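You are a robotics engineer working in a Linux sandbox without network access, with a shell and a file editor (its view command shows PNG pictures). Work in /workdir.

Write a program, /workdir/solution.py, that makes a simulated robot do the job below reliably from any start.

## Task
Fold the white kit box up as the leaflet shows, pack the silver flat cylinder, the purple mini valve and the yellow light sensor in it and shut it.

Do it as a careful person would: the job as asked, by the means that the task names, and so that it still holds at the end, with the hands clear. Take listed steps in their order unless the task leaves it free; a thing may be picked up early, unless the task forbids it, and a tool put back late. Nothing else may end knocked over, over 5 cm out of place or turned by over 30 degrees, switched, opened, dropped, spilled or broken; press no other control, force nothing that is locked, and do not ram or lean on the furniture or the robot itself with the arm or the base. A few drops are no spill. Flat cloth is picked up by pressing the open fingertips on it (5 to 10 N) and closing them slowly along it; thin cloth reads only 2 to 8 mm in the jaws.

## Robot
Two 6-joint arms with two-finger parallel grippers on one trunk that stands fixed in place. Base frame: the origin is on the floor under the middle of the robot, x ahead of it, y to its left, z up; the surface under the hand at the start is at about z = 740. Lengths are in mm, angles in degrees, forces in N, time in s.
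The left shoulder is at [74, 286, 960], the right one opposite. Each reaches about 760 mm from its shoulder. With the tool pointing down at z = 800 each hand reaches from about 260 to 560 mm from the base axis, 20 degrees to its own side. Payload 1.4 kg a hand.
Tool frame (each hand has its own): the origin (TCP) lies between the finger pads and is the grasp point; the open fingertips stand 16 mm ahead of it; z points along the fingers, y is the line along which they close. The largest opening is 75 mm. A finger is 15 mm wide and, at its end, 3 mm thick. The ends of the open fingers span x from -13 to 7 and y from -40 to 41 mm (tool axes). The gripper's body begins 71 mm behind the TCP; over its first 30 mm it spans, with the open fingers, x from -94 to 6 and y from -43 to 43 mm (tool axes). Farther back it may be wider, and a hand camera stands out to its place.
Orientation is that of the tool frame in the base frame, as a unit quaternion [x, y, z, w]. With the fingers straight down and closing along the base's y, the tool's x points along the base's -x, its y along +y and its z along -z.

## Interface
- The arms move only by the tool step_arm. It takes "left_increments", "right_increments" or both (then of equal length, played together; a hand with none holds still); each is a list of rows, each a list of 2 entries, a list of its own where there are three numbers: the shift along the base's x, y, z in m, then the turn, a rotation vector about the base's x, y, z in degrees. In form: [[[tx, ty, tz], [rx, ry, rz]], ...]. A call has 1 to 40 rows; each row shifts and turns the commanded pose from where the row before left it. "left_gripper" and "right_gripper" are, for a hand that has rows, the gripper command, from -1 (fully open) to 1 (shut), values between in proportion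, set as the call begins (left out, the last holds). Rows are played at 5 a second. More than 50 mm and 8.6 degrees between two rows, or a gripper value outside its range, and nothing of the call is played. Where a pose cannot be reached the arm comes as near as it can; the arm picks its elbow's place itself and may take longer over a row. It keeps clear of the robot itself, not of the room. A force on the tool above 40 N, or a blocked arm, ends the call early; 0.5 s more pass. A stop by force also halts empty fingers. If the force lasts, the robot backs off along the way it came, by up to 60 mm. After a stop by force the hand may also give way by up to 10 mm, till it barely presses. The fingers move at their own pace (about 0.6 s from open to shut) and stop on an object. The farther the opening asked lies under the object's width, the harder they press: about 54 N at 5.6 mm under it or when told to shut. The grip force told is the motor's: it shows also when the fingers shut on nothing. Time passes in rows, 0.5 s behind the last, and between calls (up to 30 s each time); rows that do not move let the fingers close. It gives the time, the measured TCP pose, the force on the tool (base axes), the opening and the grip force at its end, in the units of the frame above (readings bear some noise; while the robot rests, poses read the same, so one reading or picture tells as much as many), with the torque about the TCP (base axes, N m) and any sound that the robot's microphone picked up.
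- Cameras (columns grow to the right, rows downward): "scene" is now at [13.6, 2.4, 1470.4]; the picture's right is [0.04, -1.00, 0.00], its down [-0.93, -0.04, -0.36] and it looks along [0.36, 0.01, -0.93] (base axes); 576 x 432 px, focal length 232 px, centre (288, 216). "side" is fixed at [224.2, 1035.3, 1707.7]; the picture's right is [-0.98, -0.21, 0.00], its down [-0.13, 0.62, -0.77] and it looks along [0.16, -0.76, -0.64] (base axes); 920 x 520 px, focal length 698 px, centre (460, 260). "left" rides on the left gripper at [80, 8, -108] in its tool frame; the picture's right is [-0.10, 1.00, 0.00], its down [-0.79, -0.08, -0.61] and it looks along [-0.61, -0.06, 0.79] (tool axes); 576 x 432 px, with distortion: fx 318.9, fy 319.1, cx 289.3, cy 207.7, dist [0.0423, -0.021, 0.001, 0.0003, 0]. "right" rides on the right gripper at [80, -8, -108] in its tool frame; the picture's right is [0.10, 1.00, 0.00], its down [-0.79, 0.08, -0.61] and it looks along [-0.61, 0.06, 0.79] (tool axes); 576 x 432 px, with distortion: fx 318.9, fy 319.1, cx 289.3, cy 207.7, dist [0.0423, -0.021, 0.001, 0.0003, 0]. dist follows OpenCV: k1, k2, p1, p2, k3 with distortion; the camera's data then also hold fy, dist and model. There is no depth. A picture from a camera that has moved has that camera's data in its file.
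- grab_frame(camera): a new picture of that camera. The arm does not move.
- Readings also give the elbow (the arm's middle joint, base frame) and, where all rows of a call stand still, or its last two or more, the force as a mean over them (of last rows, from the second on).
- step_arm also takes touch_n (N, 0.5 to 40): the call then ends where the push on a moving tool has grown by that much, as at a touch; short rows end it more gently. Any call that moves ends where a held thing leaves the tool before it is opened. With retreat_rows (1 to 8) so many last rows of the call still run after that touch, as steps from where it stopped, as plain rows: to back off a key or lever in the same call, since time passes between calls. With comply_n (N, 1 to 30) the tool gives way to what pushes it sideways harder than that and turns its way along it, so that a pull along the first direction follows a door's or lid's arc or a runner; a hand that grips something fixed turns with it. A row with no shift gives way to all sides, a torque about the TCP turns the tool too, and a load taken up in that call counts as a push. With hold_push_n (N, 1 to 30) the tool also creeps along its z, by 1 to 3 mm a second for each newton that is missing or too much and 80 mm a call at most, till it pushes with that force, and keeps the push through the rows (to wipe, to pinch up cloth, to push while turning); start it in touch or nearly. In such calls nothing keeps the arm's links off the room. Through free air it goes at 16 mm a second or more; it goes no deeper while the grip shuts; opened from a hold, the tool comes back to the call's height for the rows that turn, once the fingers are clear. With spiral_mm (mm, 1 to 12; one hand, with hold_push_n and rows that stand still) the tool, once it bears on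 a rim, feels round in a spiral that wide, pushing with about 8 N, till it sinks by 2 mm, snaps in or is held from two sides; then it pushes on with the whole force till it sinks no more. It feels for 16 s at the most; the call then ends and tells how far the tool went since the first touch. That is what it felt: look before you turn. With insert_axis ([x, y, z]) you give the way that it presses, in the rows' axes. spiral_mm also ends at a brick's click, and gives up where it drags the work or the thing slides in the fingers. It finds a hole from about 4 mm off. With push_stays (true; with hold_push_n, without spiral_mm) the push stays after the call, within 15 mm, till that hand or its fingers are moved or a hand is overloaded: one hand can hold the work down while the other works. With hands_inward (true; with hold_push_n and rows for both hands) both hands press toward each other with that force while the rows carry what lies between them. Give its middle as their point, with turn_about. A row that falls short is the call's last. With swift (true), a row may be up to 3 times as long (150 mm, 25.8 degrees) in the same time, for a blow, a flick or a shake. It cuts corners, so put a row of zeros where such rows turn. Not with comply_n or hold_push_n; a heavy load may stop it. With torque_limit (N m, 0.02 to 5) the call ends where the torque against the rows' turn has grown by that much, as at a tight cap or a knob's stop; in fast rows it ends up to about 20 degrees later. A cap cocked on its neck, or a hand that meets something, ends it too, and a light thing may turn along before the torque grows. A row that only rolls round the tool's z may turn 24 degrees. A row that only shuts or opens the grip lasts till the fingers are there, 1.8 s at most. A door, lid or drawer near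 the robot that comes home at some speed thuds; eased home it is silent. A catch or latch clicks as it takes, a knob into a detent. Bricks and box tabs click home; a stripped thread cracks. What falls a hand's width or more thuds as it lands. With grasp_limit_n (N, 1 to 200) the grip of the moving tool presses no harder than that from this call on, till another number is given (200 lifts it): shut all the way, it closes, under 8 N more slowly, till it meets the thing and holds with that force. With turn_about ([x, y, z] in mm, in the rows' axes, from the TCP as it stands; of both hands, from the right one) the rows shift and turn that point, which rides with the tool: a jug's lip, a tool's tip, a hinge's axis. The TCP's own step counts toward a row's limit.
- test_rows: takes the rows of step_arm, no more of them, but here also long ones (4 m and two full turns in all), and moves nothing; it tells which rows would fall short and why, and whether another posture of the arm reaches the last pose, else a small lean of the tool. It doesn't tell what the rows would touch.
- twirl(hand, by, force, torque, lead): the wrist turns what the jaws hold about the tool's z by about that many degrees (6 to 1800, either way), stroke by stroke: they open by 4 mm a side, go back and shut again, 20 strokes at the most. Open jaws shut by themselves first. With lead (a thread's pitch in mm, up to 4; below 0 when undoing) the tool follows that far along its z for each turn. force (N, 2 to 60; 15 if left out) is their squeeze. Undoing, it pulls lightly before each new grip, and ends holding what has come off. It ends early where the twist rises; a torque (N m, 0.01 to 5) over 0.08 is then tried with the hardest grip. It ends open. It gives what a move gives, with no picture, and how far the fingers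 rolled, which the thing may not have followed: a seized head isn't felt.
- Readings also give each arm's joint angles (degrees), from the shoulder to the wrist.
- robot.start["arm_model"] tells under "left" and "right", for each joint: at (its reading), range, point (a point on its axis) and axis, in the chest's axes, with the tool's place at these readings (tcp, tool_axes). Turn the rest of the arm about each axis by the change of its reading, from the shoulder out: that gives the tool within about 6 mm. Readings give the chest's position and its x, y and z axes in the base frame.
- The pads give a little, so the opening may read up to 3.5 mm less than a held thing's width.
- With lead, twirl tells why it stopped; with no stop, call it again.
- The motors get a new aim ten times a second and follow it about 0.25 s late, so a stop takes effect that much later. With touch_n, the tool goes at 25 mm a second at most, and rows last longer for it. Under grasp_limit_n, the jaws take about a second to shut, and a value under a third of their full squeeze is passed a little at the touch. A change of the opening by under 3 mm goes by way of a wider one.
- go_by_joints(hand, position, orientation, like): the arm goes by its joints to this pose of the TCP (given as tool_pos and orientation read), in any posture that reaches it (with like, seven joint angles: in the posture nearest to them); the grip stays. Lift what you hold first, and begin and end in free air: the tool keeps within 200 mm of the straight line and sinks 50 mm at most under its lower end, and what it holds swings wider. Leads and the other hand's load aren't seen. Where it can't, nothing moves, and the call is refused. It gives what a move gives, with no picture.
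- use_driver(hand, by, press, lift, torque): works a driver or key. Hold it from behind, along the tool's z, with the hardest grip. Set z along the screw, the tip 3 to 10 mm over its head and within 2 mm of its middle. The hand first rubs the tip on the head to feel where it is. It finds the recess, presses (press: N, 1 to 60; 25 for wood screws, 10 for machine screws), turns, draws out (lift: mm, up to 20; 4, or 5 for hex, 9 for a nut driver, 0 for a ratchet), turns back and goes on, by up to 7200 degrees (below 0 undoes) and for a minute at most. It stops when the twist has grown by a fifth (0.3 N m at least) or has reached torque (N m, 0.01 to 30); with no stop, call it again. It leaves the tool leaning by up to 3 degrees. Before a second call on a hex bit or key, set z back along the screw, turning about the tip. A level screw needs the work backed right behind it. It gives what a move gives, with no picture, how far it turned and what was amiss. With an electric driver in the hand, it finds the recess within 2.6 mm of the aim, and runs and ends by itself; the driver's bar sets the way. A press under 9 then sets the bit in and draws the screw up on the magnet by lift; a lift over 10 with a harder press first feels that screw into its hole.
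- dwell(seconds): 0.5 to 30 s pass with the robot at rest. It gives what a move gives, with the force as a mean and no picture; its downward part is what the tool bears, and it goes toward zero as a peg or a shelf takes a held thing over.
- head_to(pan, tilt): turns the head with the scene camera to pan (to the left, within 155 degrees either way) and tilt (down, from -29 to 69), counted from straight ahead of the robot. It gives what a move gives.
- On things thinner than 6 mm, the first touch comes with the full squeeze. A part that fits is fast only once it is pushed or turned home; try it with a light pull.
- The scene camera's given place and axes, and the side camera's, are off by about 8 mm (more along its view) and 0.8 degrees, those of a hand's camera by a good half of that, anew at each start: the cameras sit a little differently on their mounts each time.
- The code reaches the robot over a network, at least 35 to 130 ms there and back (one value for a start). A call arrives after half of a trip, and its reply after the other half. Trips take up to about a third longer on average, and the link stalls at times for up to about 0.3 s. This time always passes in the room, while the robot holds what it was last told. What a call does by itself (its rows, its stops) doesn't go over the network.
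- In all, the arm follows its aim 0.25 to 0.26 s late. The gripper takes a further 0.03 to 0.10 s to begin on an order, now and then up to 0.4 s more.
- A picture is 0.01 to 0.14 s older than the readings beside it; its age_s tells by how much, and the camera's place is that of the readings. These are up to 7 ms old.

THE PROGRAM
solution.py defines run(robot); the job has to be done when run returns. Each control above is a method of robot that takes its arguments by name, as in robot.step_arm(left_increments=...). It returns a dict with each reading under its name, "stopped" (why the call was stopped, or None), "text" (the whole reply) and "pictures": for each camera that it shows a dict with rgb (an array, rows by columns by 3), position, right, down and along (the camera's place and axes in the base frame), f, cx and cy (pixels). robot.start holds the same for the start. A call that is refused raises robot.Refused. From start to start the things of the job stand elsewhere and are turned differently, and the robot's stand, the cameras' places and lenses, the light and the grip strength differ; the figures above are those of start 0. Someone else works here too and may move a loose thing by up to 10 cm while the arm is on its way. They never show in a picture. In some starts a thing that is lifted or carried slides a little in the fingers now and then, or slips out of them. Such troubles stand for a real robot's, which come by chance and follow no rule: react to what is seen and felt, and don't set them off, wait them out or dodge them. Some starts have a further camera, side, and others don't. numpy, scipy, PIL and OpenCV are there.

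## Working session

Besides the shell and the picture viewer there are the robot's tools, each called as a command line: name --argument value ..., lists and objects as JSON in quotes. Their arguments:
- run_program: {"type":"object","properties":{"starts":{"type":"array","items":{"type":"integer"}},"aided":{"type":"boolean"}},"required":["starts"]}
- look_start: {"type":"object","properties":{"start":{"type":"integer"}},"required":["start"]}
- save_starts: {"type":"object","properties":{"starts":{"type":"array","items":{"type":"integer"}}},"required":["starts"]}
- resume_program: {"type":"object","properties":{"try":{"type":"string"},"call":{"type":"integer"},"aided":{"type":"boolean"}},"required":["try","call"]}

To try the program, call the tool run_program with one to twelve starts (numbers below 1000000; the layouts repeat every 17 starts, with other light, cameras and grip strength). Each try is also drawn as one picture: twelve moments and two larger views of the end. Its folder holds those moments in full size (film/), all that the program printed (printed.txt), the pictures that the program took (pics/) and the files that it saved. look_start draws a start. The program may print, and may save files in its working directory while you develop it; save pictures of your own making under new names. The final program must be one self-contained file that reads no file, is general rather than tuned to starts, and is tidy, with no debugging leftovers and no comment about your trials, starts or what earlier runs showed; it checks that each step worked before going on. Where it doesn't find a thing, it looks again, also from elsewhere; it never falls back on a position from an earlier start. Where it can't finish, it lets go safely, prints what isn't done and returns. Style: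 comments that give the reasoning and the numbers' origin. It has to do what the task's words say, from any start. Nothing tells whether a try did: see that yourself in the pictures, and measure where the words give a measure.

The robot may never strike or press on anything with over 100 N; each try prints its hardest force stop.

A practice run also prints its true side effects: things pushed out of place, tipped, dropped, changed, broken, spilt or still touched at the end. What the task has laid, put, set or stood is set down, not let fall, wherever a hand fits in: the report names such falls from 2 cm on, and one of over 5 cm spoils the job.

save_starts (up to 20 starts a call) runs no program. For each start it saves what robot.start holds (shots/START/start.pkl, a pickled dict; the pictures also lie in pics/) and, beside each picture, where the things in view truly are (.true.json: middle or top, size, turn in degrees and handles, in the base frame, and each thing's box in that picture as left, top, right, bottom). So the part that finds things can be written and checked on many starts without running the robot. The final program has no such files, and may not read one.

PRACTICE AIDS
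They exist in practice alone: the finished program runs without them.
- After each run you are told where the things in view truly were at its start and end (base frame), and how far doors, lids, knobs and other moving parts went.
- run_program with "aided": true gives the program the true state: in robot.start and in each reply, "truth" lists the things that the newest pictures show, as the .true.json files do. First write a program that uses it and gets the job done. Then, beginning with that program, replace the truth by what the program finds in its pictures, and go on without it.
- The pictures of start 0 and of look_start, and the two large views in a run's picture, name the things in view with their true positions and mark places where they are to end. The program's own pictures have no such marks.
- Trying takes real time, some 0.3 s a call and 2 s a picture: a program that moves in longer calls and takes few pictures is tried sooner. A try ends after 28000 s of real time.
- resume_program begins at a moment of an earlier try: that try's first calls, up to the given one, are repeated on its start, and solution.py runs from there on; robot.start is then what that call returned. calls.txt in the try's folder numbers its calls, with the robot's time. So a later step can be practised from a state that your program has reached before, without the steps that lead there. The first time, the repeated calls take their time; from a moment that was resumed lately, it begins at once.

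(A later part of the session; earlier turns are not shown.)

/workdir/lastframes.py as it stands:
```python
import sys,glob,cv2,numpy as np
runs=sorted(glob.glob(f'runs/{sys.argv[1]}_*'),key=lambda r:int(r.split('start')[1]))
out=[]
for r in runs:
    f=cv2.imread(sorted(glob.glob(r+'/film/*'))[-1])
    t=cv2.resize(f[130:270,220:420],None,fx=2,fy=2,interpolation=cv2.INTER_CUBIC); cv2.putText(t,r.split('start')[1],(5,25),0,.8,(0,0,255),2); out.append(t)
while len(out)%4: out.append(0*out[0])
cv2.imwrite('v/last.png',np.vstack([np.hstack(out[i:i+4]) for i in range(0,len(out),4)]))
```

run_program --starts '[129,130,134,136,137,140,142,143,145,150,154,156]' --aided false

```text
start 129: the program ran to its end; ended at 1272 s after 509 calls; force stops 0; side effects: none; picture: runs/075_start129/film.png
truly, at the start (base frame, mm): white kit box middle [361.0, -88.0, 741.0], turned 20.0 degrees; silver flat cylinder middle [465.0, 328.0, 749.0], turned -55.0 degrees; white kit box inside top [360.0, -86.0, 743.0], turned 20.0 degrees; purple mini valve middle [432.0, -361.0, 749.0], turned -96.0 degrees; yellow light sensor middle [320.0, -408.0, 749.0], turned 22.0 degrees; white kit box left front ear middle [289.0, -228.0, 741.0], turned to -0.0 degrees (shut 90.0, open 0.0); white kit box back wall middle [324.0, 12.0, 741.0], turned to -0.0 degrees (shut 90.0, open 0.0); white kit box left back ear middle [216.0, -28.0, 741.0], turned to 0.0 degrees (shut 90.0, open 0.0); white kit box lid middle [290.0, 106.0, 741.0], turned to 0.0 degrees (shut 90.0, open 0.0); white kit box left lid wing middle [190.0, 73.0, 741.0], turned to 0.0 degrees (shut 90.0, open 0.0); white kit box wall top middle [406.0, -213.0, 741.0], turned to -0.0 degrees (shut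 90.0, open 0.0); white kit box inner wall middle [416.0, -238.0, 741.0], turned to 0.0 degrees (shut 90.0, open 0.0); white kit box front wall middle [397.0, -187.0, 741.0], turned to -0.0 degrees (shut 90.0, open 0.0); white kit box left side middle [252.0, -127.0, 741.0], turned to 0.0 degrees (shut 90.0, open 0.0); white kit box right back ear middle [433.0, 51.0, 741.0], turned to 0.0 degrees (shut 90.0, open 0.0); white kit box right lid wing middle [388.0, 145.0, 741.0], turned to 0.0 degrees (shut 90.0, open 0.0)
truly, at the end (base frame, mm): white kit box middle [411.0, -103.0, 741.0], turned 16.0 degrees; silver flat cylinder middle [408.0, -92.0, 752.0], turned -71.0 degrees; white kit box inside top [411.0, -101.0, 743.0], turned 16.0 degrees; purple mini valve middle [450.0, -94.0, 752.0], turned -74.0 degrees; yellow light sensor middle [367.0, -126.0, 752.0], turned 106.0 degrees
truly, parts that move: white kit box left front ear turns from 90 (shut) to 0 (open) degrees: -0 at the start, -27.9 to 155.3 on the way, 89.6 at the end; white kit box back wall turns from 90 (shut) to 0 (open) degrees: -0 at the start, -0.9 to 90.6 on the way, 90.3 at the end; white kit box left back ear turns from 90 (shut) to 0 (open) degrees: 0 at the start, -27.9 to 155.8 on the way, 89.6 at the end; white kit box lid turns from 90 (shut) to 0 (open) degrees: 0 at the start, -1.6 to 92.5 on the way, 92.5 at the end; white kit box left lid wing turns from 90 (shut) to 0 (open) degrees: 0 at the start, 0 to 150.2 on the way, 89.2 at the end; white kit box wall top turns from 90 (shut) to 0 (open) degrees: -0 at the start, -0.1 to 98.3 on the way, 82.1 at the end; white kit box inner wall turns from 90 (shut) to 0 (open) degrees: 0 at the start, -0.1 to 110.1 on the way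, 96.9 at the end; white kit box front wall turns from 90 (shut) to 0 (open) degrees: -0 at the start, -0.1 to 90.7 on the way, 89.5 at the end

start 130: the program ran to its end; ended at 1331 s after 536 calls; force stops 0; side effects: none; picture: runs/075_start130/film.png
truly, at the start (base frame, mm): white kit box middle [479.0, -99.0, 741.0], turned -136.0 degrees; silver flat cylinder middle [380.0, 427.0, 749.0], turned -16.0 degrees; white kit box inside top [480.0, -100.0, 743.0], turned -136.0 degrees; purple mini valve middle [409.0, -312.0, 749.0], turned -151.0 degrees; yellow light sensor middle [374.0, -413.0, 749.0], turned 142.0 degrees; white kit box right side middle [396.0, -180.0, 741.0], turned to 0.0 degrees (shut 90.0, open 0.0); white kit box right front ear middle [321.0, -103.0, 741.0], turned to -0.0 degrees (shut 90.0, open 0.0); white kit box right back ear middle [470.0, -255.0, 741.0], turned to 0.0 degrees (shut 90.0, open 0.0); white kit box inner wall middle [367.0, 16.0, 741.0], turned to 0.0 degrees (shut 90.0, open 0.0); white kit box wall top middle [386.0, -4.0, 741.0], turned to -0.0 degrees (shut 90.0, open 0.0); white kit box front wall middle [405.0, -23.0, 741.0], turned to -0.0 degrees (shut 90.0, open 0.0); white kit box back wall middle [553.0, -174.0, 741.0], turned to -0.0 degrees (shut 90.0, open 0.0); white kit box right lid wing middle [550.0, -322.0, 741.0], turned to 0.0 degrees (shut 90.0, open 0.0); white kit box left front ear middle [486.0, 59.0, 741.0], turned to -0.0 degrees (shut 90.0, open 0.0); white kit box lid middle [623.0, -246.0, 741.0], turned to 0.0 degrees (shut 90.0, open 0.0); white kit box left side middle [561.0, -18.0, 741.0], turned to 0.0 degrees (shut 90.0, open 0.0)
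truly, at the end (base frame, mm): white kit box middle [409.0, 102.0, 741.0], turned 164.0 degrees; silver flat cylinder middle [450.0, 79.0, 752.0], turned -105.0 degrees; white kit box inside top [409.0, 100.0, 743.0], turned 164.0 degrees; purple mini valve middle [366.0, 113.0, 752.0], turned -106.0 degrees; yellow light sensor middle [402.0, 85.0, 752.0], turned -106.0 degrees
truly, parts that move: white kit box right side turns from 90 (shut) to 0 (open) degrees: 0 at the start, -0.1 to 146.7 on the way, 89.7 at the end; white kit box right front ear turns from 90 (shut) to 0 (open) degrees: -0 at the start, -27.9 to 155.7 on the way, 89.6 at the end; white kit box right back ear turns from 90 (shut) to 0 (open) degrees: 0 at the start, -27.9 to 155.6 on the way, 89.7 at the end; white kit box inner wall turns from 90 (shut) to 0 (open) degrees: 0 at the start, -0.1 to 108.6 on the way, 95.4 at the end; white kit box wall top turns from 90 (shut) to 0 (open) degrees: -0 at the start, -0.1 to 98 on the way, 83.7 at the end; white kit box front wall turns from 90 (shut) to 0 (open) degrees: -0 at the start, -0.1 to 90.6 on the way, 89.4 at the end; white kit box back wall turns from 90 (shut) to 0 (open) degrees: -0 at the start, -0.8 to 90.6 on the way, 87.5 at the end; white kit box right lid wing turns from 90 (shut) to 0 (open) degrees: 0 at the start, 0 to 150.7 on the way, 89.3 at the end

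start 134: the program ran to its end; ended at 1449 s after 595 calls; force stops 0; side effects: none; picture: runs/075_start134/film.png
truly, at the start (base frame, mm): white kit box middle [437.0, -46.0, 741.0], turned -165.0 degrees; silver flat cylinder middle [268.0, 185.0, 749.0], turned 145.0 degrees; white kit box inside top [437.0, -48.0, 743.0], turned -165.0 degrees; purple mini valve middle [398.0, -374.0, 749.0], turned 160.0 degrees; yellow light sensor middle [263.0, -436.0, 749.0], turned -113.0 degrees; white kit box right front ear middle [298.0, 29.0, 741.0], turned to -0.0 degrees (shut 90.0, open 0.0); white kit box right side middle [325.0, -75.0, 741.0], turned to 0.0 degrees (shut 90.0, open 0.0); white kit box front wall middle [410.0, 57.0, 741.0], turned to -0.0 degrees (shut 90.0, open 0.0); white kit box wall top middle [403.0, 83.0, 741.0], turned to -0.0 degrees (shut 90.0, open 0.0); white kit box inner wall middle [396.0, 109.0, 741.0], turned to 0.0 degrees (shut 90.0, open 0.0); white kit box right back ear middle [351.0, -177.0, 741.0], turned to 0.0 degrees (shut 90.0, open 0.0); white kit box right lid wing middle [387.0, -275.0, 741.0], turned to 0.0 degrees (shut 90.0, open 0.0); white kit box lid middle [488.0, -246.0, 741.0], turned to 0.0 degrees (shut 90.0, open 0.0); white kit box back wall middle [463.0, -148.0, 741.0], turned to -0.0 degrees (shut 90.0, open 0.0); white kit box left front ear middle [521.0, 87.0, 741.0], turned to -0.0 degrees (shut 90.0, open 0.0); white kit box lid flap middle [512.0, -339.0, 741.0], turned to 0.0 degrees (shut 90.0, open 0.0)
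truly, at the end (base frame, mm): white kit box middle [412.0, 105.0, 741.0], turned 164.0 degrees; silver flat cylinder middle [463.0, 110.0, 752.0], turned 79.0 degrees; white kit box inside top [411.0, 103.0, 743.0], turned 164.0 degrees; purple mini valve middle [367.0, 101.0, 752.0], turned -107.0 degrees; yellow light sensor middle [413.0, 97.0, 752.0], turned -107.0 degrees
truly, parts that move: white kit box right front ear turns from 90 (shut) to 0 (open) degrees: -0 at the start, -21.4 to 155.4 on the way, 89.6 at the end; white kit box right side turns from 90 (shut) to 0 (open) degrees: 0 at the start, 0 to 143.7 on the way, 89.7 at the end; white kit box front wall turns from 90 (shut) to 0 (open) degrees: -0 at the start, -0.1 to 90.6 on the way, 89.5 at the end; white kit box wall top turns from 90 (shut) to 0 (open) degrees: -0 at the start, -0.1 to 98 on the way, 81.1 at the end; white kit box inner wall turns from 90 (shut) to 0 (open) degrees: 0 at the start, 0 to 109.7 on the way, 98 at the end; white kit box right back ear turns from 90 (shut) to 0 (open) degrees: 0 at the start, -21.3 to 155.3 on the way, 89.7 at the end; white kit box right lid wing turns from 90 (shut) to 0 (open) degrees: 0 at the start, 0 to 151.3 on the way, 89.4 at the end; white kit box lid turns from 90 (shut) to 0 (open) degrees: 0 at the start, -1.8 to 95 on the way, 94.9 at the end

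start 136: the program ran to its end; ended at 1216 s after 491 calls; force stops 0; side effects: none; picture: runs/075_start136/film.png
truly, at the start (base frame, mm): white kit box middle [336.0, -121.0, 741.0], turned -1.0 degrees; silver flat cylinder middle [525.0, 406.0, 749.0], turned 67.0 degrees; white kit box inside top [336.0, -119.0, 743.0], turned -1.0 degrees; purple mini valve middle [571.0, -339.0, 749.0], turned -53.0 degrees; yellow light sensor middle [548.0, -484.0, 749.0], turned 134.0 degrees; white kit box front wall middle [335.0, -227.0, 741.0], turned to -0.0 degrees (shut 90.0, open 0.0); white kit box wall top middle [334.0, -254.0, 741.0], turned to -0.0 degrees (shut 90.0, open 0.0); white kit box left back ear middle [223.0, -14.0, 741.0], turned to 0.0 degrees (shut 90.0, open 0.0); white kit box inner wall middle [334.0, -281.0, 741.0], turned to 0.0 degrees (shut 90.0, open 0.0); white kit box back wall middle [338.0, -15.0, 741.0], turned to -0.0 degrees (shut 90.0, open 0.0); white kit box left lid wing middle [234.0, 90.0, 741.0], turned to 0.0 degrees (shut 90.0, open 0.0); white kit box left front ear middle [219.0, -227.0, 741.0], turned to -0.0 degrees (shut 90.0, open 0.0); white kit box lid middle [340.0, 85.0, 741.0], turned to 0.0 degrees (shut 90.0, open 0.0); white kit box right front ear middle [450.0, -230.0, 741.0], turned to -0.0 degrees (shut 90.0, open 0.0); white kit box left side middle [221.0, -119.0, 741.0], turned to 0.0 degrees (shut 90.0, open 0.0); white kit box right side middle [452.0, -123.0, 741.0], turned to 0.0 degrees (shut 90.0, open 0.0)
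truly, at the end (base frame, mm): white kit box middle [411.0, -108.0, 741.0], turned 16.0 degrees; silver flat cylinder middle [413.0, -115.0, 752.0], turned -76.0 degrees; white kit box inside top [411.0, -107.0, 743.0], turned 16.0 degrees; purple mini valve middle [451.0, -94.0, 752.0], turned 107.0 degrees; yellow light sensor middle [368.0, -123.0, 752.0], turned 105.0 degrees
truly, parts that move: white kit box front wall turns from 90 (shut) to 0 (open) degrees: -0 at the start, -0.1 to 90.6 on the way, 89.5 at the end; white kit box wall top turns from 90 (shut) to 0 (open) degrees: -0 at the start, -0.1 to 98.2 on the way, 82.2 at the end; white kit box left back ear turns from 90 (shut) to 0 (open) degrees: 0 at the start, -31.3 to 155 on the way, 89.6 at the end; white kit box inner wall turns from 90 (shut) to 0 (open) degrees: 0 at the start, 0 to 109.4 on the way, 96.9 at the end; white kit box back wall turns from 90 (shut) to 0 (open) degrees: -0 at the start, -0.6 to 90.5 on the way, 89.9 at the end; white kit box left lid wing turns from 90 (shut) to 0 (open) degrees: 0 at the start, 0 to 151.7 on the way, 90.5 at the end; white kit box left front ear turns from 90 (shut) to 0 (open) degrees: -0 at the start, -31.4 to 155.3 on the way, 89.6 at the end; white kit box lid turns from 90 (shut) to 0 (open) degrees: 0 at the start, -2.1 to 92.7 on the way, 92.7 at the end

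start 137: the program ran to its end; ended at 1338 s after 539 calls; force stops 0; side effects: none; picture: runs/075_start137/film.png
truly, at the start (base frame, mm): white kit box middle [361.0, -165.0, 741.0], turned 17.0 degrees; silver flat cylinder middle [340.0, 213.0, 749.0], turned -105.0 degrees; white kit box inside top [361.0, -163.0, 743.0], turned 17.0 degrees; purple mini valve middle [221.0, -440.0, 749.0], turned -33.0 degrees; yellow light sensor middle [432.0, -480.0, 749.0], turned 3.0 degrees; white kit box lid middle [302.0, 33.0, 741.0], turned to 0.0 degrees (shut 90.0, open 0.0); white kit box left lid wing middle [200.0, 5.0, 741.0], turned to 0.0 degrees (shut 90.0, open 0.0); white kit box back wall middle [331.0, -63.0, 741.0], turned to -0.0 degrees (shut 90.0, open 0.0); white kit box left back ear middle [220.0, -97.0, 741.0], turned to 0.0 degrees (shut 90.0, open 0.0); white kit box lid flap middle [274.0, 125.0, 741.0], turned to 0.0 degrees (shut 90.0, open 0.0); white kit box right lid wing middle [402.0, 66.0, 741.0], turned to 0.0 degrees (shut 90.0, open 0.0); white kit box right back ear middle [441.0, -30.0, 741.0], turned to 0.0 degrees (shut 90.0, open 0.0); white kit box left front ear middle [282.0, -301.0, 741.0], turned to -0.0 degrees (shut 90.0, open 0.0); white kit box left side middle [251.0, -198.0, 741.0], turned to 0.0 degrees (shut 90.0, open 0.0); white kit box inner wall middle [408.0, -318.0, 741.0], turned to 0.0 degrees (shut 90.0, open 0.0); white kit box wall top middle [400.0, -292.0, 741.0], turned to -0.0 degrees (shut 90.0, open 0.0)
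truly, at the end (base frame, mm): white kit box middle [411.0, -104.0, 741.0], turned 16.0 degrees; silver flat cylinder middle [411.0, -95.0, 752.0], turned -69.0 degrees; white kit box inside top [410.0, -103.0, 743.0], turned 16.0 degrees; purple mini valve middle [451.0, -89.0, 752.0], turned 107.0 degrees; yellow light sensor middle [371.0, -128.0, 752.0], turned 107.0 degrees
truly, parts that move: white kit box lid turns from 90 (shut) to 0 (open) degrees: 0 at the start, -2.1 to 95 on the way, 94.9 at the end; white kit box left lid wing turns from 90 (shut) to 0 (open) degrees: 0 at the start, 0 to 151 on the way, 89.2 at the end; white kit box back wall turns from 90 (shut) to 0 (open) degrees: -0 at the start, -1 to 90.5 on the way, 87.5 at the end; white kit box left back ear turns from 90 (shut) to 0 (open) degrees: 0 at the start, -27.9 to 155 on the way, 89.6 at the end; white kit box lid flap turns from 90 (shut) to 0 (open) degrees: 0 at the start, -52.3 to 108.5 on the way, 84.7 at the end; white kit box right lid wing turns from 90 (shut) to 0 (open) degrees: 0 at the start, -0.8 to 150.8 on the way, 89.2 at the end; white kit box right back ear turns from 90 (shut) to 0 (open) degrees: 0 at the start, -18.8 to 154.4 on the way, 89.7 at the end; white kit box left front ear turns from 90 (shut) to 0 (open) degrees: -0 at the start, -27.9 to 155.3 on the way, 89.6 at the end

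start 140: the program ran to its end; ended at 1308 s after 536 calls; force stops 0; side effects: none; picture: runs/075_start140/film.png
truly, at the start (base frame, mm): white kit box middle [324.0, -35.0, 741.0], turned -157.0 degrees; silver flat cylinder middle [293.0, 281.0, 749.0], turned -16.0 degrees; white kit box inside top [325.0, -37.0, 743.0], turned -157.0 degrees; purple mini valve middle [448.0, -438.0, 749.0], turned -86.0 degrees; yellow light sensor middle [474.0, -546.0, 749.0], turned -90.0 degrees; white kit box front wall middle [283.0, 62.0, 741.0], turned to -0.0 degrees (shut 90.0, open 0.0); white kit box wall top middle [272.0, 87.0, 741.0], turned to -0.0 degrees (shut 90.0, open 0.0); white kit box lid flap middle [444.0, -313.0, 741.0], turned to 0.0 degrees (shut 90.0, open 0.0); white kit box inner wall middle [261.0, 112.0, 741.0], turned to 0.0 degrees (shut 90.0, open 0.0); white kit box right lid wing middle [311.0, -269.0, 741.0], turned to 0.0 degrees (shut 90.0, open 0.0); white kit box right front ear middle [176.0, 18.0, 741.0], turned to -0.0 degrees (shut 90.0, open 0.0); white kit box lid middle [406.0, -225.0, 741.0], turned to 0.0 degrees (shut 90.0, open 0.0); white kit box right side middle [218.0, -81.0, 741.0], turned to 0.0 degrees (shut 90.0, open 0.0); white kit box left front ear middle [388.0, 109.0, 741.0], turned to -0.0 degrees (shut 90.0, open 0.0); white kit box left side middle [431.0, 11.0, 741.0], turned to 0.0 degrees (shut 90.0, open 0.0); white kit box right back ear middle [260.0, -178.0, 741.0], turned to 0.0 degrees (shut 90.0, open 0.0)
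truly, at the end (base frame, mm): white kit box middle [407.0, 99.0, 741.0], turned 163.0 degrees; silver flat cylinder middle [451.0, 98.0, 752.0], turned 74.0 degrees; white kit box inside top [406.0, 97.0, 743.0], turned 163.0 degrees; purple mini valve middle [362.0, 113.0, 752.0], turned 72.0 degrees; yellow light sensor middle [402.0, 86.0, 752.0], turned 72.0 degrees
truly, parts that move: white kit box front wall turns from 90 (shut) to 0 (open) degrees: -0 at the start, -0.1 to 90.7 on the way, 89.4 at the end; white kit box wall top turns from 90 (shut) to 0 (open) degrees: -0 at the start, -0.9 to 98.4 on the way, 82.6 at the end; white kit box lid flap turns from 90 (shut) to 0 (open) degrees: 0 at the start, -53.4 to 114.4 on the way, 87 at the end; white kit box inner wall turns from 90 (shut) to 0 (open) degrees: 0 at the start, -0.6 to 108.9 on the way, 96.5 at the end; white kit box right lid wing turns from 90 (shut) to 0 (open) degrees: 0 at the start, 0 to 150.8 on the way, 89.2 at the end; white kit box right front ear turns from 90 (shut) to 0 (open) degrees: -0 at the start, -27.7 to 155.4 on the way, 89.6 at the end; white kit box lid turns from 90 (shut) to 0 (open) degrees: 0 at the start, -2 to 93.1 on the way, 93.1 at the end; white kit box right side turns from 90 (shut) to 0 (open) degrees: 0 at the start, 0 to 146 on the way, 89.5 at the end

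start 142: the program ran to its end; ended at 1429 s after 599 calls; force stops 0; side effects: none; picture: runs/075_start142/film.png
truly, at the start (base frame, mm): white kit box middle [300.0, -13.0, 741.0], turned -24.0 degrees; silver flat cylinder middle [227.0, 378.0, 749.0], turned -116.0 degrees; white kit box inside top [301.0, -11.0, 743.0], turned -24.0 degrees; purple mini valve middle [503.0, -236.0, 749.0], turned -118.0 degrees; yellow light sensor middle [327.0, -366.0, 749.0], turned 58.0 degrees; white kit box left back ear middle [238.0, 130.0, 741.0], turned to 0.0 degrees (shut 90.0, open 0.0); white kit box back wall middle [343.0, 84.0, 741.0], turned to -0.0 degrees (shut 90.0, open 0.0); white kit box right front ear middle [362.0, -158.0, 741.0], turned to -0.0 degrees (shut 90.0, open 0.0); white kit box left side middle [195.0, 34.0, 741.0], turned to 0.0 degrees (shut 90.0, open 0.0); white kit box inner wall middle [235.0, -159.0, 741.0], turned to 0.0 degrees (shut 90.0, open 0.0); white kit box wall top middle [246.0, -135.0, 741.0], turned to -0.0 degrees (shut 90.0, open 0.0); white kit box front wall middle [257.0, -110.0, 741.0], turned to -0.0 degrees (shut 90.0, open 0.0); white kit box left lid wing middle [289.0, 221.0, 741.0], turned to 0.0 degrees (shut 90.0, open 0.0); white kit box lid middle [384.0, 175.0, 741.0], turned to 0.0 degrees (shut 90.0, open 0.0); white kit box left front ear middle [151.0, -64.0, 741.0], turned to -0.0 degrees (shut 90.0, open 0.0); white kit box right back ear middle [449.0, 36.0, 741.0], turned to 0.0 degrees (shut 90.0, open 0.0)
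truly, at the end (base frame, mm): white kit box middle [414.0, -105.0, 741.0], turned 17.0 degrees; silver flat cylinder middle [407.0, -82.0, 752.0], turned 111.0 degrees; white kit box inside top [414.0, -104.0, 743.0], turned 17.0 degrees; purple mini valve middle [454.0, -93.0, 752.0], turned -73.0 degrees; yellow light sensor middle [369.0, -115.0, 752.0], turned 108.0 degrees
truly, parts that move: white kit box left back ear turns from 90 (shut) to 0 (open) degrees: 0 at the start, -28.3 to 155 on the way, 89.4 at the end; white kit box back wall turns from 90 (shut) to 0 (open) degrees: -0 at the start, -0.9 to 90.6 on the way, 87.5 at the end; white kit box right front ear turns from 90 (shut) to 0 (open) degrees: -0 at the start, -13.2 to 154.1 on the way, 89.6 at the end; white kit box left side turns from 90 (shut) to 0 (open) degrees: 0 at the start, 0 to 146.8 on the way, 89.7 at the end; white kit box inner wall turns from 90 (shut) to 0 (open) degrees: 0 at the start, -1 to 109.4 on the way, 96.7 at the end; white kit box wall top turns from 90 (shut) to 0 (open) degrees: -0 at the start, -1.3 to 97.8 on the way, 82.5 at the end; white kit box front wall turns from 90 (shut) to 0 (open) degrees: -0 at the start, -0.1 to 90.7 on the way, 89.5 at the end; white kit box left lid wing turns from 90 (shut) to 0 (open) degrees: 0 at the start, 0 to 151 on the way, 89.3 at the end
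Beginning the step anew: stopped in row 4 (left hand): the held thing left the tool; the commanded pose is now the measured one.

start 143: the program ran to its end; ended at 1315 s after 540 calls; force stops 0; side effects: none; picture: runs/075_start143/film.png
truly, at the start (base frame, mm): white kit box middle [324.0, -52.0, 741.0], turned 33.0 degrees; silver flat cylinder middle [463.0, 328.0, 749.0], turned -22.0 degrees; white kit box inside top [323.0, -51.0, 743.0], turned 33.0 degrees; purple mini valve middle [412.0, -339.0, 749.0], turned 96.0 degrees; yellow light sensor middle [331.0, -421.0, 749.0], turned 110.0 degrees; white kit box back wall middle [267.0, 37.0, 741.0], turned to -0.0 degrees (shut 90.0, open 0.0); white kit box lid middle [213.0, 121.0, 741.0], turned to -0.0 degrees (shut 90.0, open 0.0); white kit box right back ear middle [365.0, 99.0, 741.0], turned to 0.0 degrees (shut 90.0, open 0.0); white kit box left back ear middle [170.0, -26.0, 741.0], turned to 0.0 degrees (shut 90.0, open 0.0); white kit box right lid wing middle [300.0, 181.0, 741.0], turned to 0.0 degrees (shut 90.0, open 0.0); white kit box left lid wing middle [122.0, 67.0, 741.0], turned to 0.0 degrees (shut 90.0, open 0.0); white kit box right side middle [422.0, 10.0, 741.0], turned to 0.0 degrees (shut 90.0, open 0.0); white kit box left side middle [227.0, -115.0, 741.0], turned to 0.0 degrees (shut 90.0, open 0.0); white kit box left front ear middle [285.0, -205.0, 741.0], turned to -0.0 degrees (shut 90.0, open 0.0); white kit box wall top middle [396.0, -164.0, 741.0], turned to -0.0 degrees (shut 90.0, open 0.0); white kit box inner wall middle [411.0, -187.0, 741.0], turned to -0.0 degrees (shut 90.0, open 0.0)
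truly, at the end (base frame, mm): white kit box middle [403.0, -98.0, 741.0], turned 18.0 degrees; silver flat cylinder middle [405.0, -95.0, 752.0], turned -70.0 degrees; white kit box inside top [403.0, -97.0, 743.0], turned 18.0 degrees; purple mini valve middle [443.0, -82.0, 752.0], turned 109.0 degrees; yellow light sensor middle [365.0, -130.0, 752.0], turned -72.0 degrees
truly, parts that move: white kit box back wall turns from 90 (shut) to 0 (open) degrees: -0 at the start, -1 to 90.5 on the way, 90.1 at the end; white kit box lid turns from 90 (shut) to 0 (open) degrees: -0 at the start, -1.9 to 92.4 on the way, 92.4 at the end; white kit box right back ear turns from 90 (shut) to 0 (open) degrees: 0 at the start, -15.3 to 154.6 on the way, 89.7 at the end; white kit box left back ear turns from 90 (shut) to 0 (open) degrees: 0 at the start, -27.5 to 155.7 on the way, 89.6 at the end; white kit box right lid wing turns from 90 (shut) to 0 (open) degrees: 0 at the start, -0.5 to 151.2 on the way, 90.4 at the end; white kit box left lid wing turns from 90 (shut) to 0 (open) degrees: 0 at the start, 0 to 150.4 on the way, 89.4 at the end; white kit box right side turns from 90 (shut) to 0 (open) degrees: 0 at the start, 0 to 141.8 on the way, 89.4 at the end; white kit box left side turns from 90 (shut) to 0 (open) degrees: 0 at the start, 0 to 146 on the way, 89.4 at the end

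start 145: the program ran to its end; ended at 1352 s after 563 calls; force stops 0; side effects: none; picture: runs/075_start145/film.png
truly, at the start (base frame, mm): white kit box middle [349.0, -75.0, 741.0], turned 2.0 degrees; silver flat cylinder middle [301.0, 320.0, 749.0], turned -109.0 degrees; white kit box inside top [349.0, -74.0, 743.0], turned 2.0 degrees; purple mini valve middle [376.0, -560.0, 749.0], turned -61.0 degrees; yellow light sensor middle [538.0, -286.0, 749.0], turned 55.0 degrees; white kit box inner wall middle [354.0, -235.0, 741.0], turned to 0.0 degrees (shut 90.0, open 0.0); white kit box wall top middle [353.0, -209.0, 741.0], turned to -0.0 degrees (shut 90.0, open 0.0); white kit box left front ear middle [237.0, -186.0, 741.0], turned to -0.0 degrees (shut 90.0, open 0.0); white kit box front wall middle [352.0, -181.0, 741.0], turned to -0.0 degrees (shut 90.0, open 0.0); white kit box lid flap middle [340.0, 227.0, 741.0], turned to 0.0 degrees (shut 90.0, open 0.0); white kit box right front ear middle [468.0, -179.0, 741.0], turned to -0.0 degrees (shut 90.0, open 0.0); white kit box left side middle [233.0, -79.0, 741.0], turned to 0.0 degrees (shut 90.0, open 0.0); white kit box right lid wing middle [448.0, 137.0, 741.0], turned to 0.0 degrees (shut 90.0, open 0.0); white kit box lid middle [343.0, 131.0, 741.0], turned to 0.0 degrees (shut 90.0, open 0.0); white kit box right side middle [465.0, -72.0, 741.0], turned to 0.0 degrees (shut 90.0, open 0.0); white kit box left lid wing middle [237.0, 131.0, 741.0], turned to 0.0 degrees (shut 90.0, open 0.0)
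truly, at the end (base frame, mm): white kit box middle [411.0, -101.0, 741.0], turned 16.0 degrees; silver flat cylinder middle [356.0, -98.0, 752.0], turned 101.0 degrees; white kit box inside top [410.0, -100.0, 743.0], turned 16.0 degrees; purple mini valve middle [452.0, -87.0, 752.0], turned 106.0 degrees; yellow light sensor middle [412.0, -112.0, 752.0], turned 106.0 degrees
truly, parts that move: white kit box inner wall turns from 90 (shut) to 0 (open) degrees: 0 at the start, -0.7 to 110.3 on the way, 97.9 at the end; white kit box wall top turns from 90 (shut) to 0 (open) degrees: -0 at the start, -1 to 97.9 on the way, 81.6 at the end; white kit box left front ear turns from 90 (shut) to 0 (open) degrees: -0 at the start, -23.2 to 155.2 on the way, 89.6 at the end; white kit box front wall turns from 90 (shut) to 0 (open) degrees: -0 at the start, -0.1 to 90.5 on the way, 89.5 at the end; white kit box lid flap turns from 90 (shut) to 0 (open) degrees: 0 at the start, -49.9 to 104.9 on the way, 84.3 at the end; white kit box right front ear turns from 90 (shut) to 0 (open) degrees: -0 at the start, -21.4 to 154.5 on the way, 89.6 at the end; white kit box left side turns from 90 (shut) to 0 (open) degrees: 0 at the start, 0 to 144.4 on the way, 89.7 at the end; white kit box right lid wing turns from 90 (shut) to 0 (open) degrees: 0 at the start, -0.3 to 151 on the way, 90 at the end

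start 150: the program ran to its end; ended at 1293 s after 520 calls; force stops 0; side effects: none; picture: runs/075_start150/film.png
truly, at the start (base frame, mm): white kit box middle [322.0, -9.0, 741.0], turned -138.0 degrees; silver flat cylinder middle [317.0, 239.0, 749.0], turned -30.0 degrees; white kit box inside top [323.0, -10.0, 743.0], turned -138.0 degrees; purple mini valve middle [470.0, -418.0, 749.0], turned -152.0 degrees; yellow light sensor middle [377.0, -485.0, 749.0], turned -18.0 degrees; white kit box front wall middle [251.0, 70.0, 741.0], turned to -0.0 degrees (shut 90.0, open 0.0); white kit box wall top middle [233.0, 90.0, 741.0], turned to -0.0 degrees (shut 90.0, open 0.0); white kit box right lid wing middle [385.0, -234.0, 741.0], turned to 0.0 degrees (shut 90.0, open 0.0); white kit box right back ear middle [307.0, -164.0, 741.0], turned to 0.0 degrees (shut 90.0, open 0.0); white kit box inner wall middle [215.0, 110.0, 741.0], turned to 0.0 degrees (shut 90.0, open 0.0); white kit box left front ear middle [335.0, 149.0, 741.0], turned to -0.0 degrees (shut 90.0, open 0.0); white kit box right front ear middle [164.0, -7.0, 741.0], turned to -0.0 degrees (shut 90.0, open 0.0); white kit box left side middle [408.0, 69.0, 741.0], turned to 0.0 degrees (shut 90.0, open 0.0); white kit box right side middle [237.0, -86.0, 741.0], turned to 0.0 degrees (shut 90.0, open 0.0); white kit box lid middle [461.0, -161.0, 741.0], turned to 0.0 degrees (shut 90.0, open 0.0); white kit box back wall middle [393.0, -87.0, 741.0], turned to -0.0 degrees (shut 90.0, open 0.0)
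truly, at the end (base frame, mm): white kit box middle [411.0, 105.0, 741.0], turned 165.0 degrees; silver flat cylinder middle [456.0, 93.0, 752.0], turned -100.0 degrees; white kit box inside top [410.0, 103.0, 743.0], turned 165.0 degrees; purple mini valve middle [364.0, 98.0, 752.0], turned -105.0 degrees; yellow light sensor middle [413.0, 109.0, 752.0], turned 75.0 degrees
truly, parts that move: white kit box front wall turns from 90 (shut) to 0 (open) degrees: -0 at the start, -0 to 90.7 on the way, 89.5 at the end; white kit box wall top turns from 90 (shut) to 0 (open) degrees: -0 at the start, -0.1 to 98.3 on the way, 81.5 at the end; white kit box right lid wing turns from 90 (shut) to 0 (open) degrees: 0 at the start, 0 to 151.1 on the way, 90.2 at the end; white kit box right back ear turns from 90 (shut) to 0 (open) degrees: 0 at the start, -29 to 155.2 on the way, 89.5 at the end; white kit box inner wall turns from 90 (shut) to 0 (open) degrees: 0 at the start, 0 to 108.6 on the way, 98.2 at the end; white kit box left front ear turns from 90 (shut) to 0 (open) degrees: -0 at the start, -14.1 to 154.5 on the way, 89.6 at the end; white kit box right front ear turns from 90 (shut) to 0 (open) degrees: -0 at the start, -29.1 to 155.1 on the way, 89.6 at the end; white kit box left side turns from 90 (shut) to 0 (open) degrees: 0 at the start, 0 to 141.3 on the way, 89.7 at the end

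start 154: the program ran to its end; ended at 1315 s after 546 calls; force stops 0; side effects: none; picture: runs/075_start154/film.png
truly, at the start (base frame, mm): white kit box middle [361.0, -165.0, 741.0], turned 17.0 degrees; silver flat cylinder middle [340.0, 213.0, 749.0], turned -105.0 degrees; white kit box inside top [361.0, -163.0, 743.0], turned 17.0 degrees; purple mini valve middle [221.0, -440.0, 749.0], turned -33.0 degrees; yellow light sensor middle [432.0, -480.0, 749.0], turned 3.0 degrees; white kit box lid middle [302.0, 33.0, 741.0], turned to 0.0 degrees (shut 90.0, open 0.0); white kit box back wall middle [331.0, -63.0, 741.0], turned to -0.0 degrees (shut 90.0, open 0.0); white kit box left lid wing middle [200.0, 5.0, 741.0], turned to 0.0 degrees (shut 90.0, open 0.0); white kit box left back ear middle [220.0, -97.0, 741.0], turned to 0.0 degrees (shut 90.0, open 0.0); white kit box lid flap middle [274.0, 125.0, 741.0], turned to 0.0 degrees (shut 90.0, open 0.0); white kit box left front ear middle [282.0, -301.0, 741.0], turned to -0.0 degrees (shut 90.0, open 0.0); white kit box right lid wing middle [402.0, 66.0, 741.0], turned to 0.0 degrees (shut 90.0, open 0.0); white kit box inner wall middle [408.0, -318.0, 741.0], turned to 0.0 degrees (shut 90.0, open 0.0); white kit box right back ear middle [441.0, -31.0, 741.0], turned to 0.0 degrees (shut 90.0, open 0.0); white kit box wall top middle [400.0, -292.0, 741.0], turned to -0.0 degrees (shut 90.0, open 0.0); white kit box left side middle [251.0, -198.0, 741.0], turned to 0.0 degrees (shut 90.0, open 0.0)
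truly, at the end (base frame, mm): white kit box middle [410.0, -103.0, 741.0], turned 17.0 degrees; silver flat cylinder middle [409.0, -96.0, 752.0], turned -70.0 degrees; white kit box inside top [409.0, -101.0, 743.0], turned 17.0 degrees; purple mini valve middle [449.0, -89.0, 752.0], turned 108.0 degrees; yellow light sensor middle [368.0, -124.0, 752.0], turned -73.0 degrees
truly, parts that move: white kit box lid turns from 90 (shut) to 0 (open) degrees: 0 at the start, -1.5 to 95 on the way, 94.9 at the end; white kit box back wall turns from 90 (shut) to 0 (open) degrees: -0 at the start, -0.9 to 90.6 on the way, 87.6 at the end; white kit box left lid wing turns from 90 (shut) to 0 (open) degrees: 0 at the start, 0 to 150.4 on the way, 89.8 at the end; white kit box left back ear turns from 90 (shut) to 0 (open) degrees: 0 at the start, -31.3 to 155.2 on the way, 89.7 at the end; white kit box lid flap turns from 90 (shut) to 0 (open) degrees: 0 at the start, -50.6 to 106.4 on the way, 84.8 at the end; white kit box left front ear turns from 90 (shut) to 0 (open) degrees: -0 at the start, -31.3 to 155.5 on the way, 89.6 at the end; white kit box right lid wing turns from 90 (shut) to 0 (open) degrees: 0 at the start, -0.6 to 150.7 on the way, 90 at the end; white kit box inner wall turns from 90 (shut) to 0 (open) degrees: 0 at the start, -0.1 to 109.5 on the way, 97 at the end

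start 156: the program ran to its end; ended at 1356 s after 554 calls; force stops 0; side effects: none; picture: runs/075_start156/film.png
truly, at the start (base frame, mm): white kit box middle [457.0, -3.0, 741.0], turned -20.0 degrees; silver flat cylinder middle [665.0, 311.0, 749.0], turned 170.0 degrees; white kit box inside top [458.0, -2.0, 743.0], turned -20.0 degrees; purple mini valve middle [536.0, -342.0, 749.0], turned -178.0 degrees; yellow light sensor middle [480.0, -275.0, 749.0], turned -21.0 degrees; white kit box inner wall middle [402.0, -154.0, 741.0], turned to 0.0 degrees (shut 90.0, open 0.0); white kit box wall top middle [412.0, -128.0, 741.0], turned to -0.0 degrees (shut 90.0, open 0.0); white kit box front wall middle [421.0, -103.0, 741.0], turned to -0.0 degrees (shut 90.0, open 0.0); white kit box left front ear middle [312.0, -64.0, 741.0], turned to -0.0 degrees (shut 90.0, open 0.0); white kit box right front ear middle [529.0, -144.0, 741.0], turned to -0.0 degrees (shut 90.0, open 0.0); white kit box left side middle [349.0, 37.0, 741.0], turned to 0.0 degrees (shut 90.0, open 0.0); white kit box left back ear middle [385.0, 135.0, 741.0], turned to 0.0 degrees (shut 90.0, open 0.0); white kit box right side middle [566.0, -43.0, 741.0], turned to 0.0 degrees (shut 90.0, open 0.0); white kit box left lid wing middle [430.0, 230.0, 741.0], turned to 0.0 degrees (shut 90.0, open 0.0); white kit box back wall middle [494.0, 96.0, 741.0], turned to -0.0 degrees (shut 90.0, open 0.0); white kit box lid middle [528.0, 190.0, 741.0], turned to 0.0 degrees (shut 90.0, open 0.0)
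truly, at the end (base frame, mm): white kit box middle [409.0, -112.0, 741.0], turned 16.0 degrees; silver flat cylinder middle [408.0, -106.0, 752.0], turned 107.0 degrees; white kit box inside top [408.0, -111.0, 743.0], turned 16.0 degrees; purple mini valve middle [452.0, -106.0, 752.0], turned -72.0 degrees; yellow light sensor middle [367.0, -133.0, 752.0], turned 107.0 degrees
truly, parts that move: white kit box inner wall turns from 90 (shut) to 0 (open) degrees: 0 at the start, -1.2 to 109.9 on the way, 97.5 at the end; white kit box wall top turns from 90 (shut) to 0 (open) degrees: -0 at the start, -1.6 to 97.9 on the way, 81.6 at the end; white kit box front wall turns from 90 (shut) to 0 (open) degrees: -0 at the start, -0.1 to 90.5 on the way, 89.5 at the end; white kit box left front ear turns from 90 (shut) to 0 (open) degrees: -0 at the start, -26.2 to 154.7 on the way, 89.6 at the end; white kit box right front ear turns from 90 (shut) to 0 (open) degrees: -0 at the start, -21.6 to 154.5 on the way, 89.6 at the end; white kit box left side turns from 90 (shut) to 0 (open) degrees: 0 at the start, -1 to 145.5 on the way, 89.7 at the end; white kit box left back ear turns from 90 (shut) to 0 (open) degrees: 0 at the start, -26.2 to 155.8 on the way, 89.7 at the end; white kit box right side turns from 90 (shut) to 0 (open) degrees: 0 at the start, 0 to 143.8 on the way, 89.7 at the end
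```

```bash
cd /workdir && md5sum solution.py && timeout 60 python3 lastframes.py 075 && grep -H . runs/075_start*/printed.txt | cut -c1-160
```

```text
ad86b0e3adc4c8f1a6d3bec543742990  solution.py
runs/075_start142/printed.txt:Beginning the step anew: stopped in row 4 (left hand): the held thing left the tool; the commanded pose is now the measured one.
```

View /workdir/v/last.png

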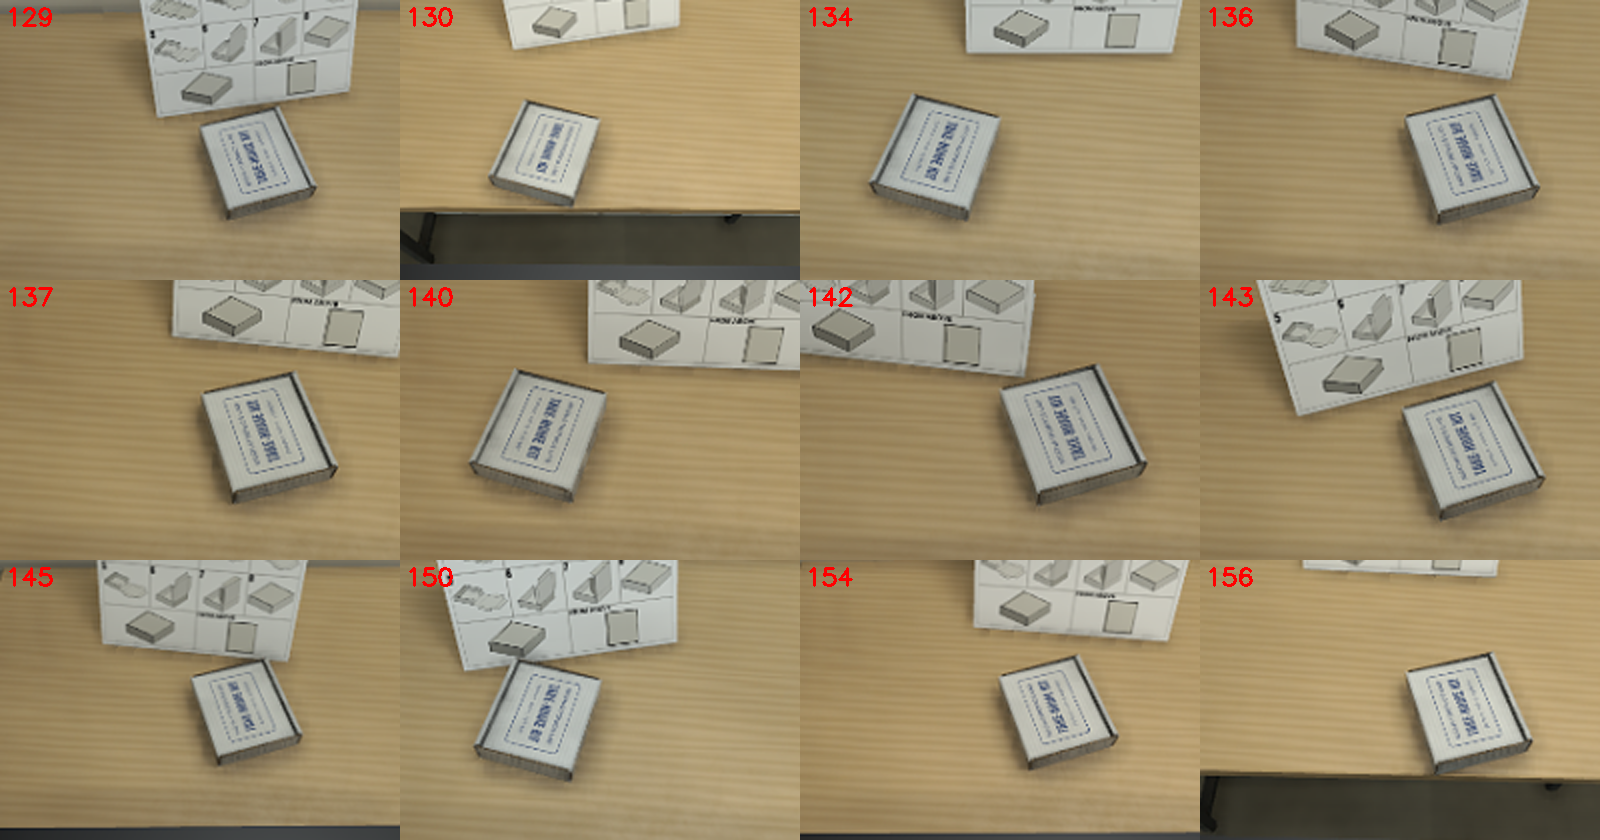

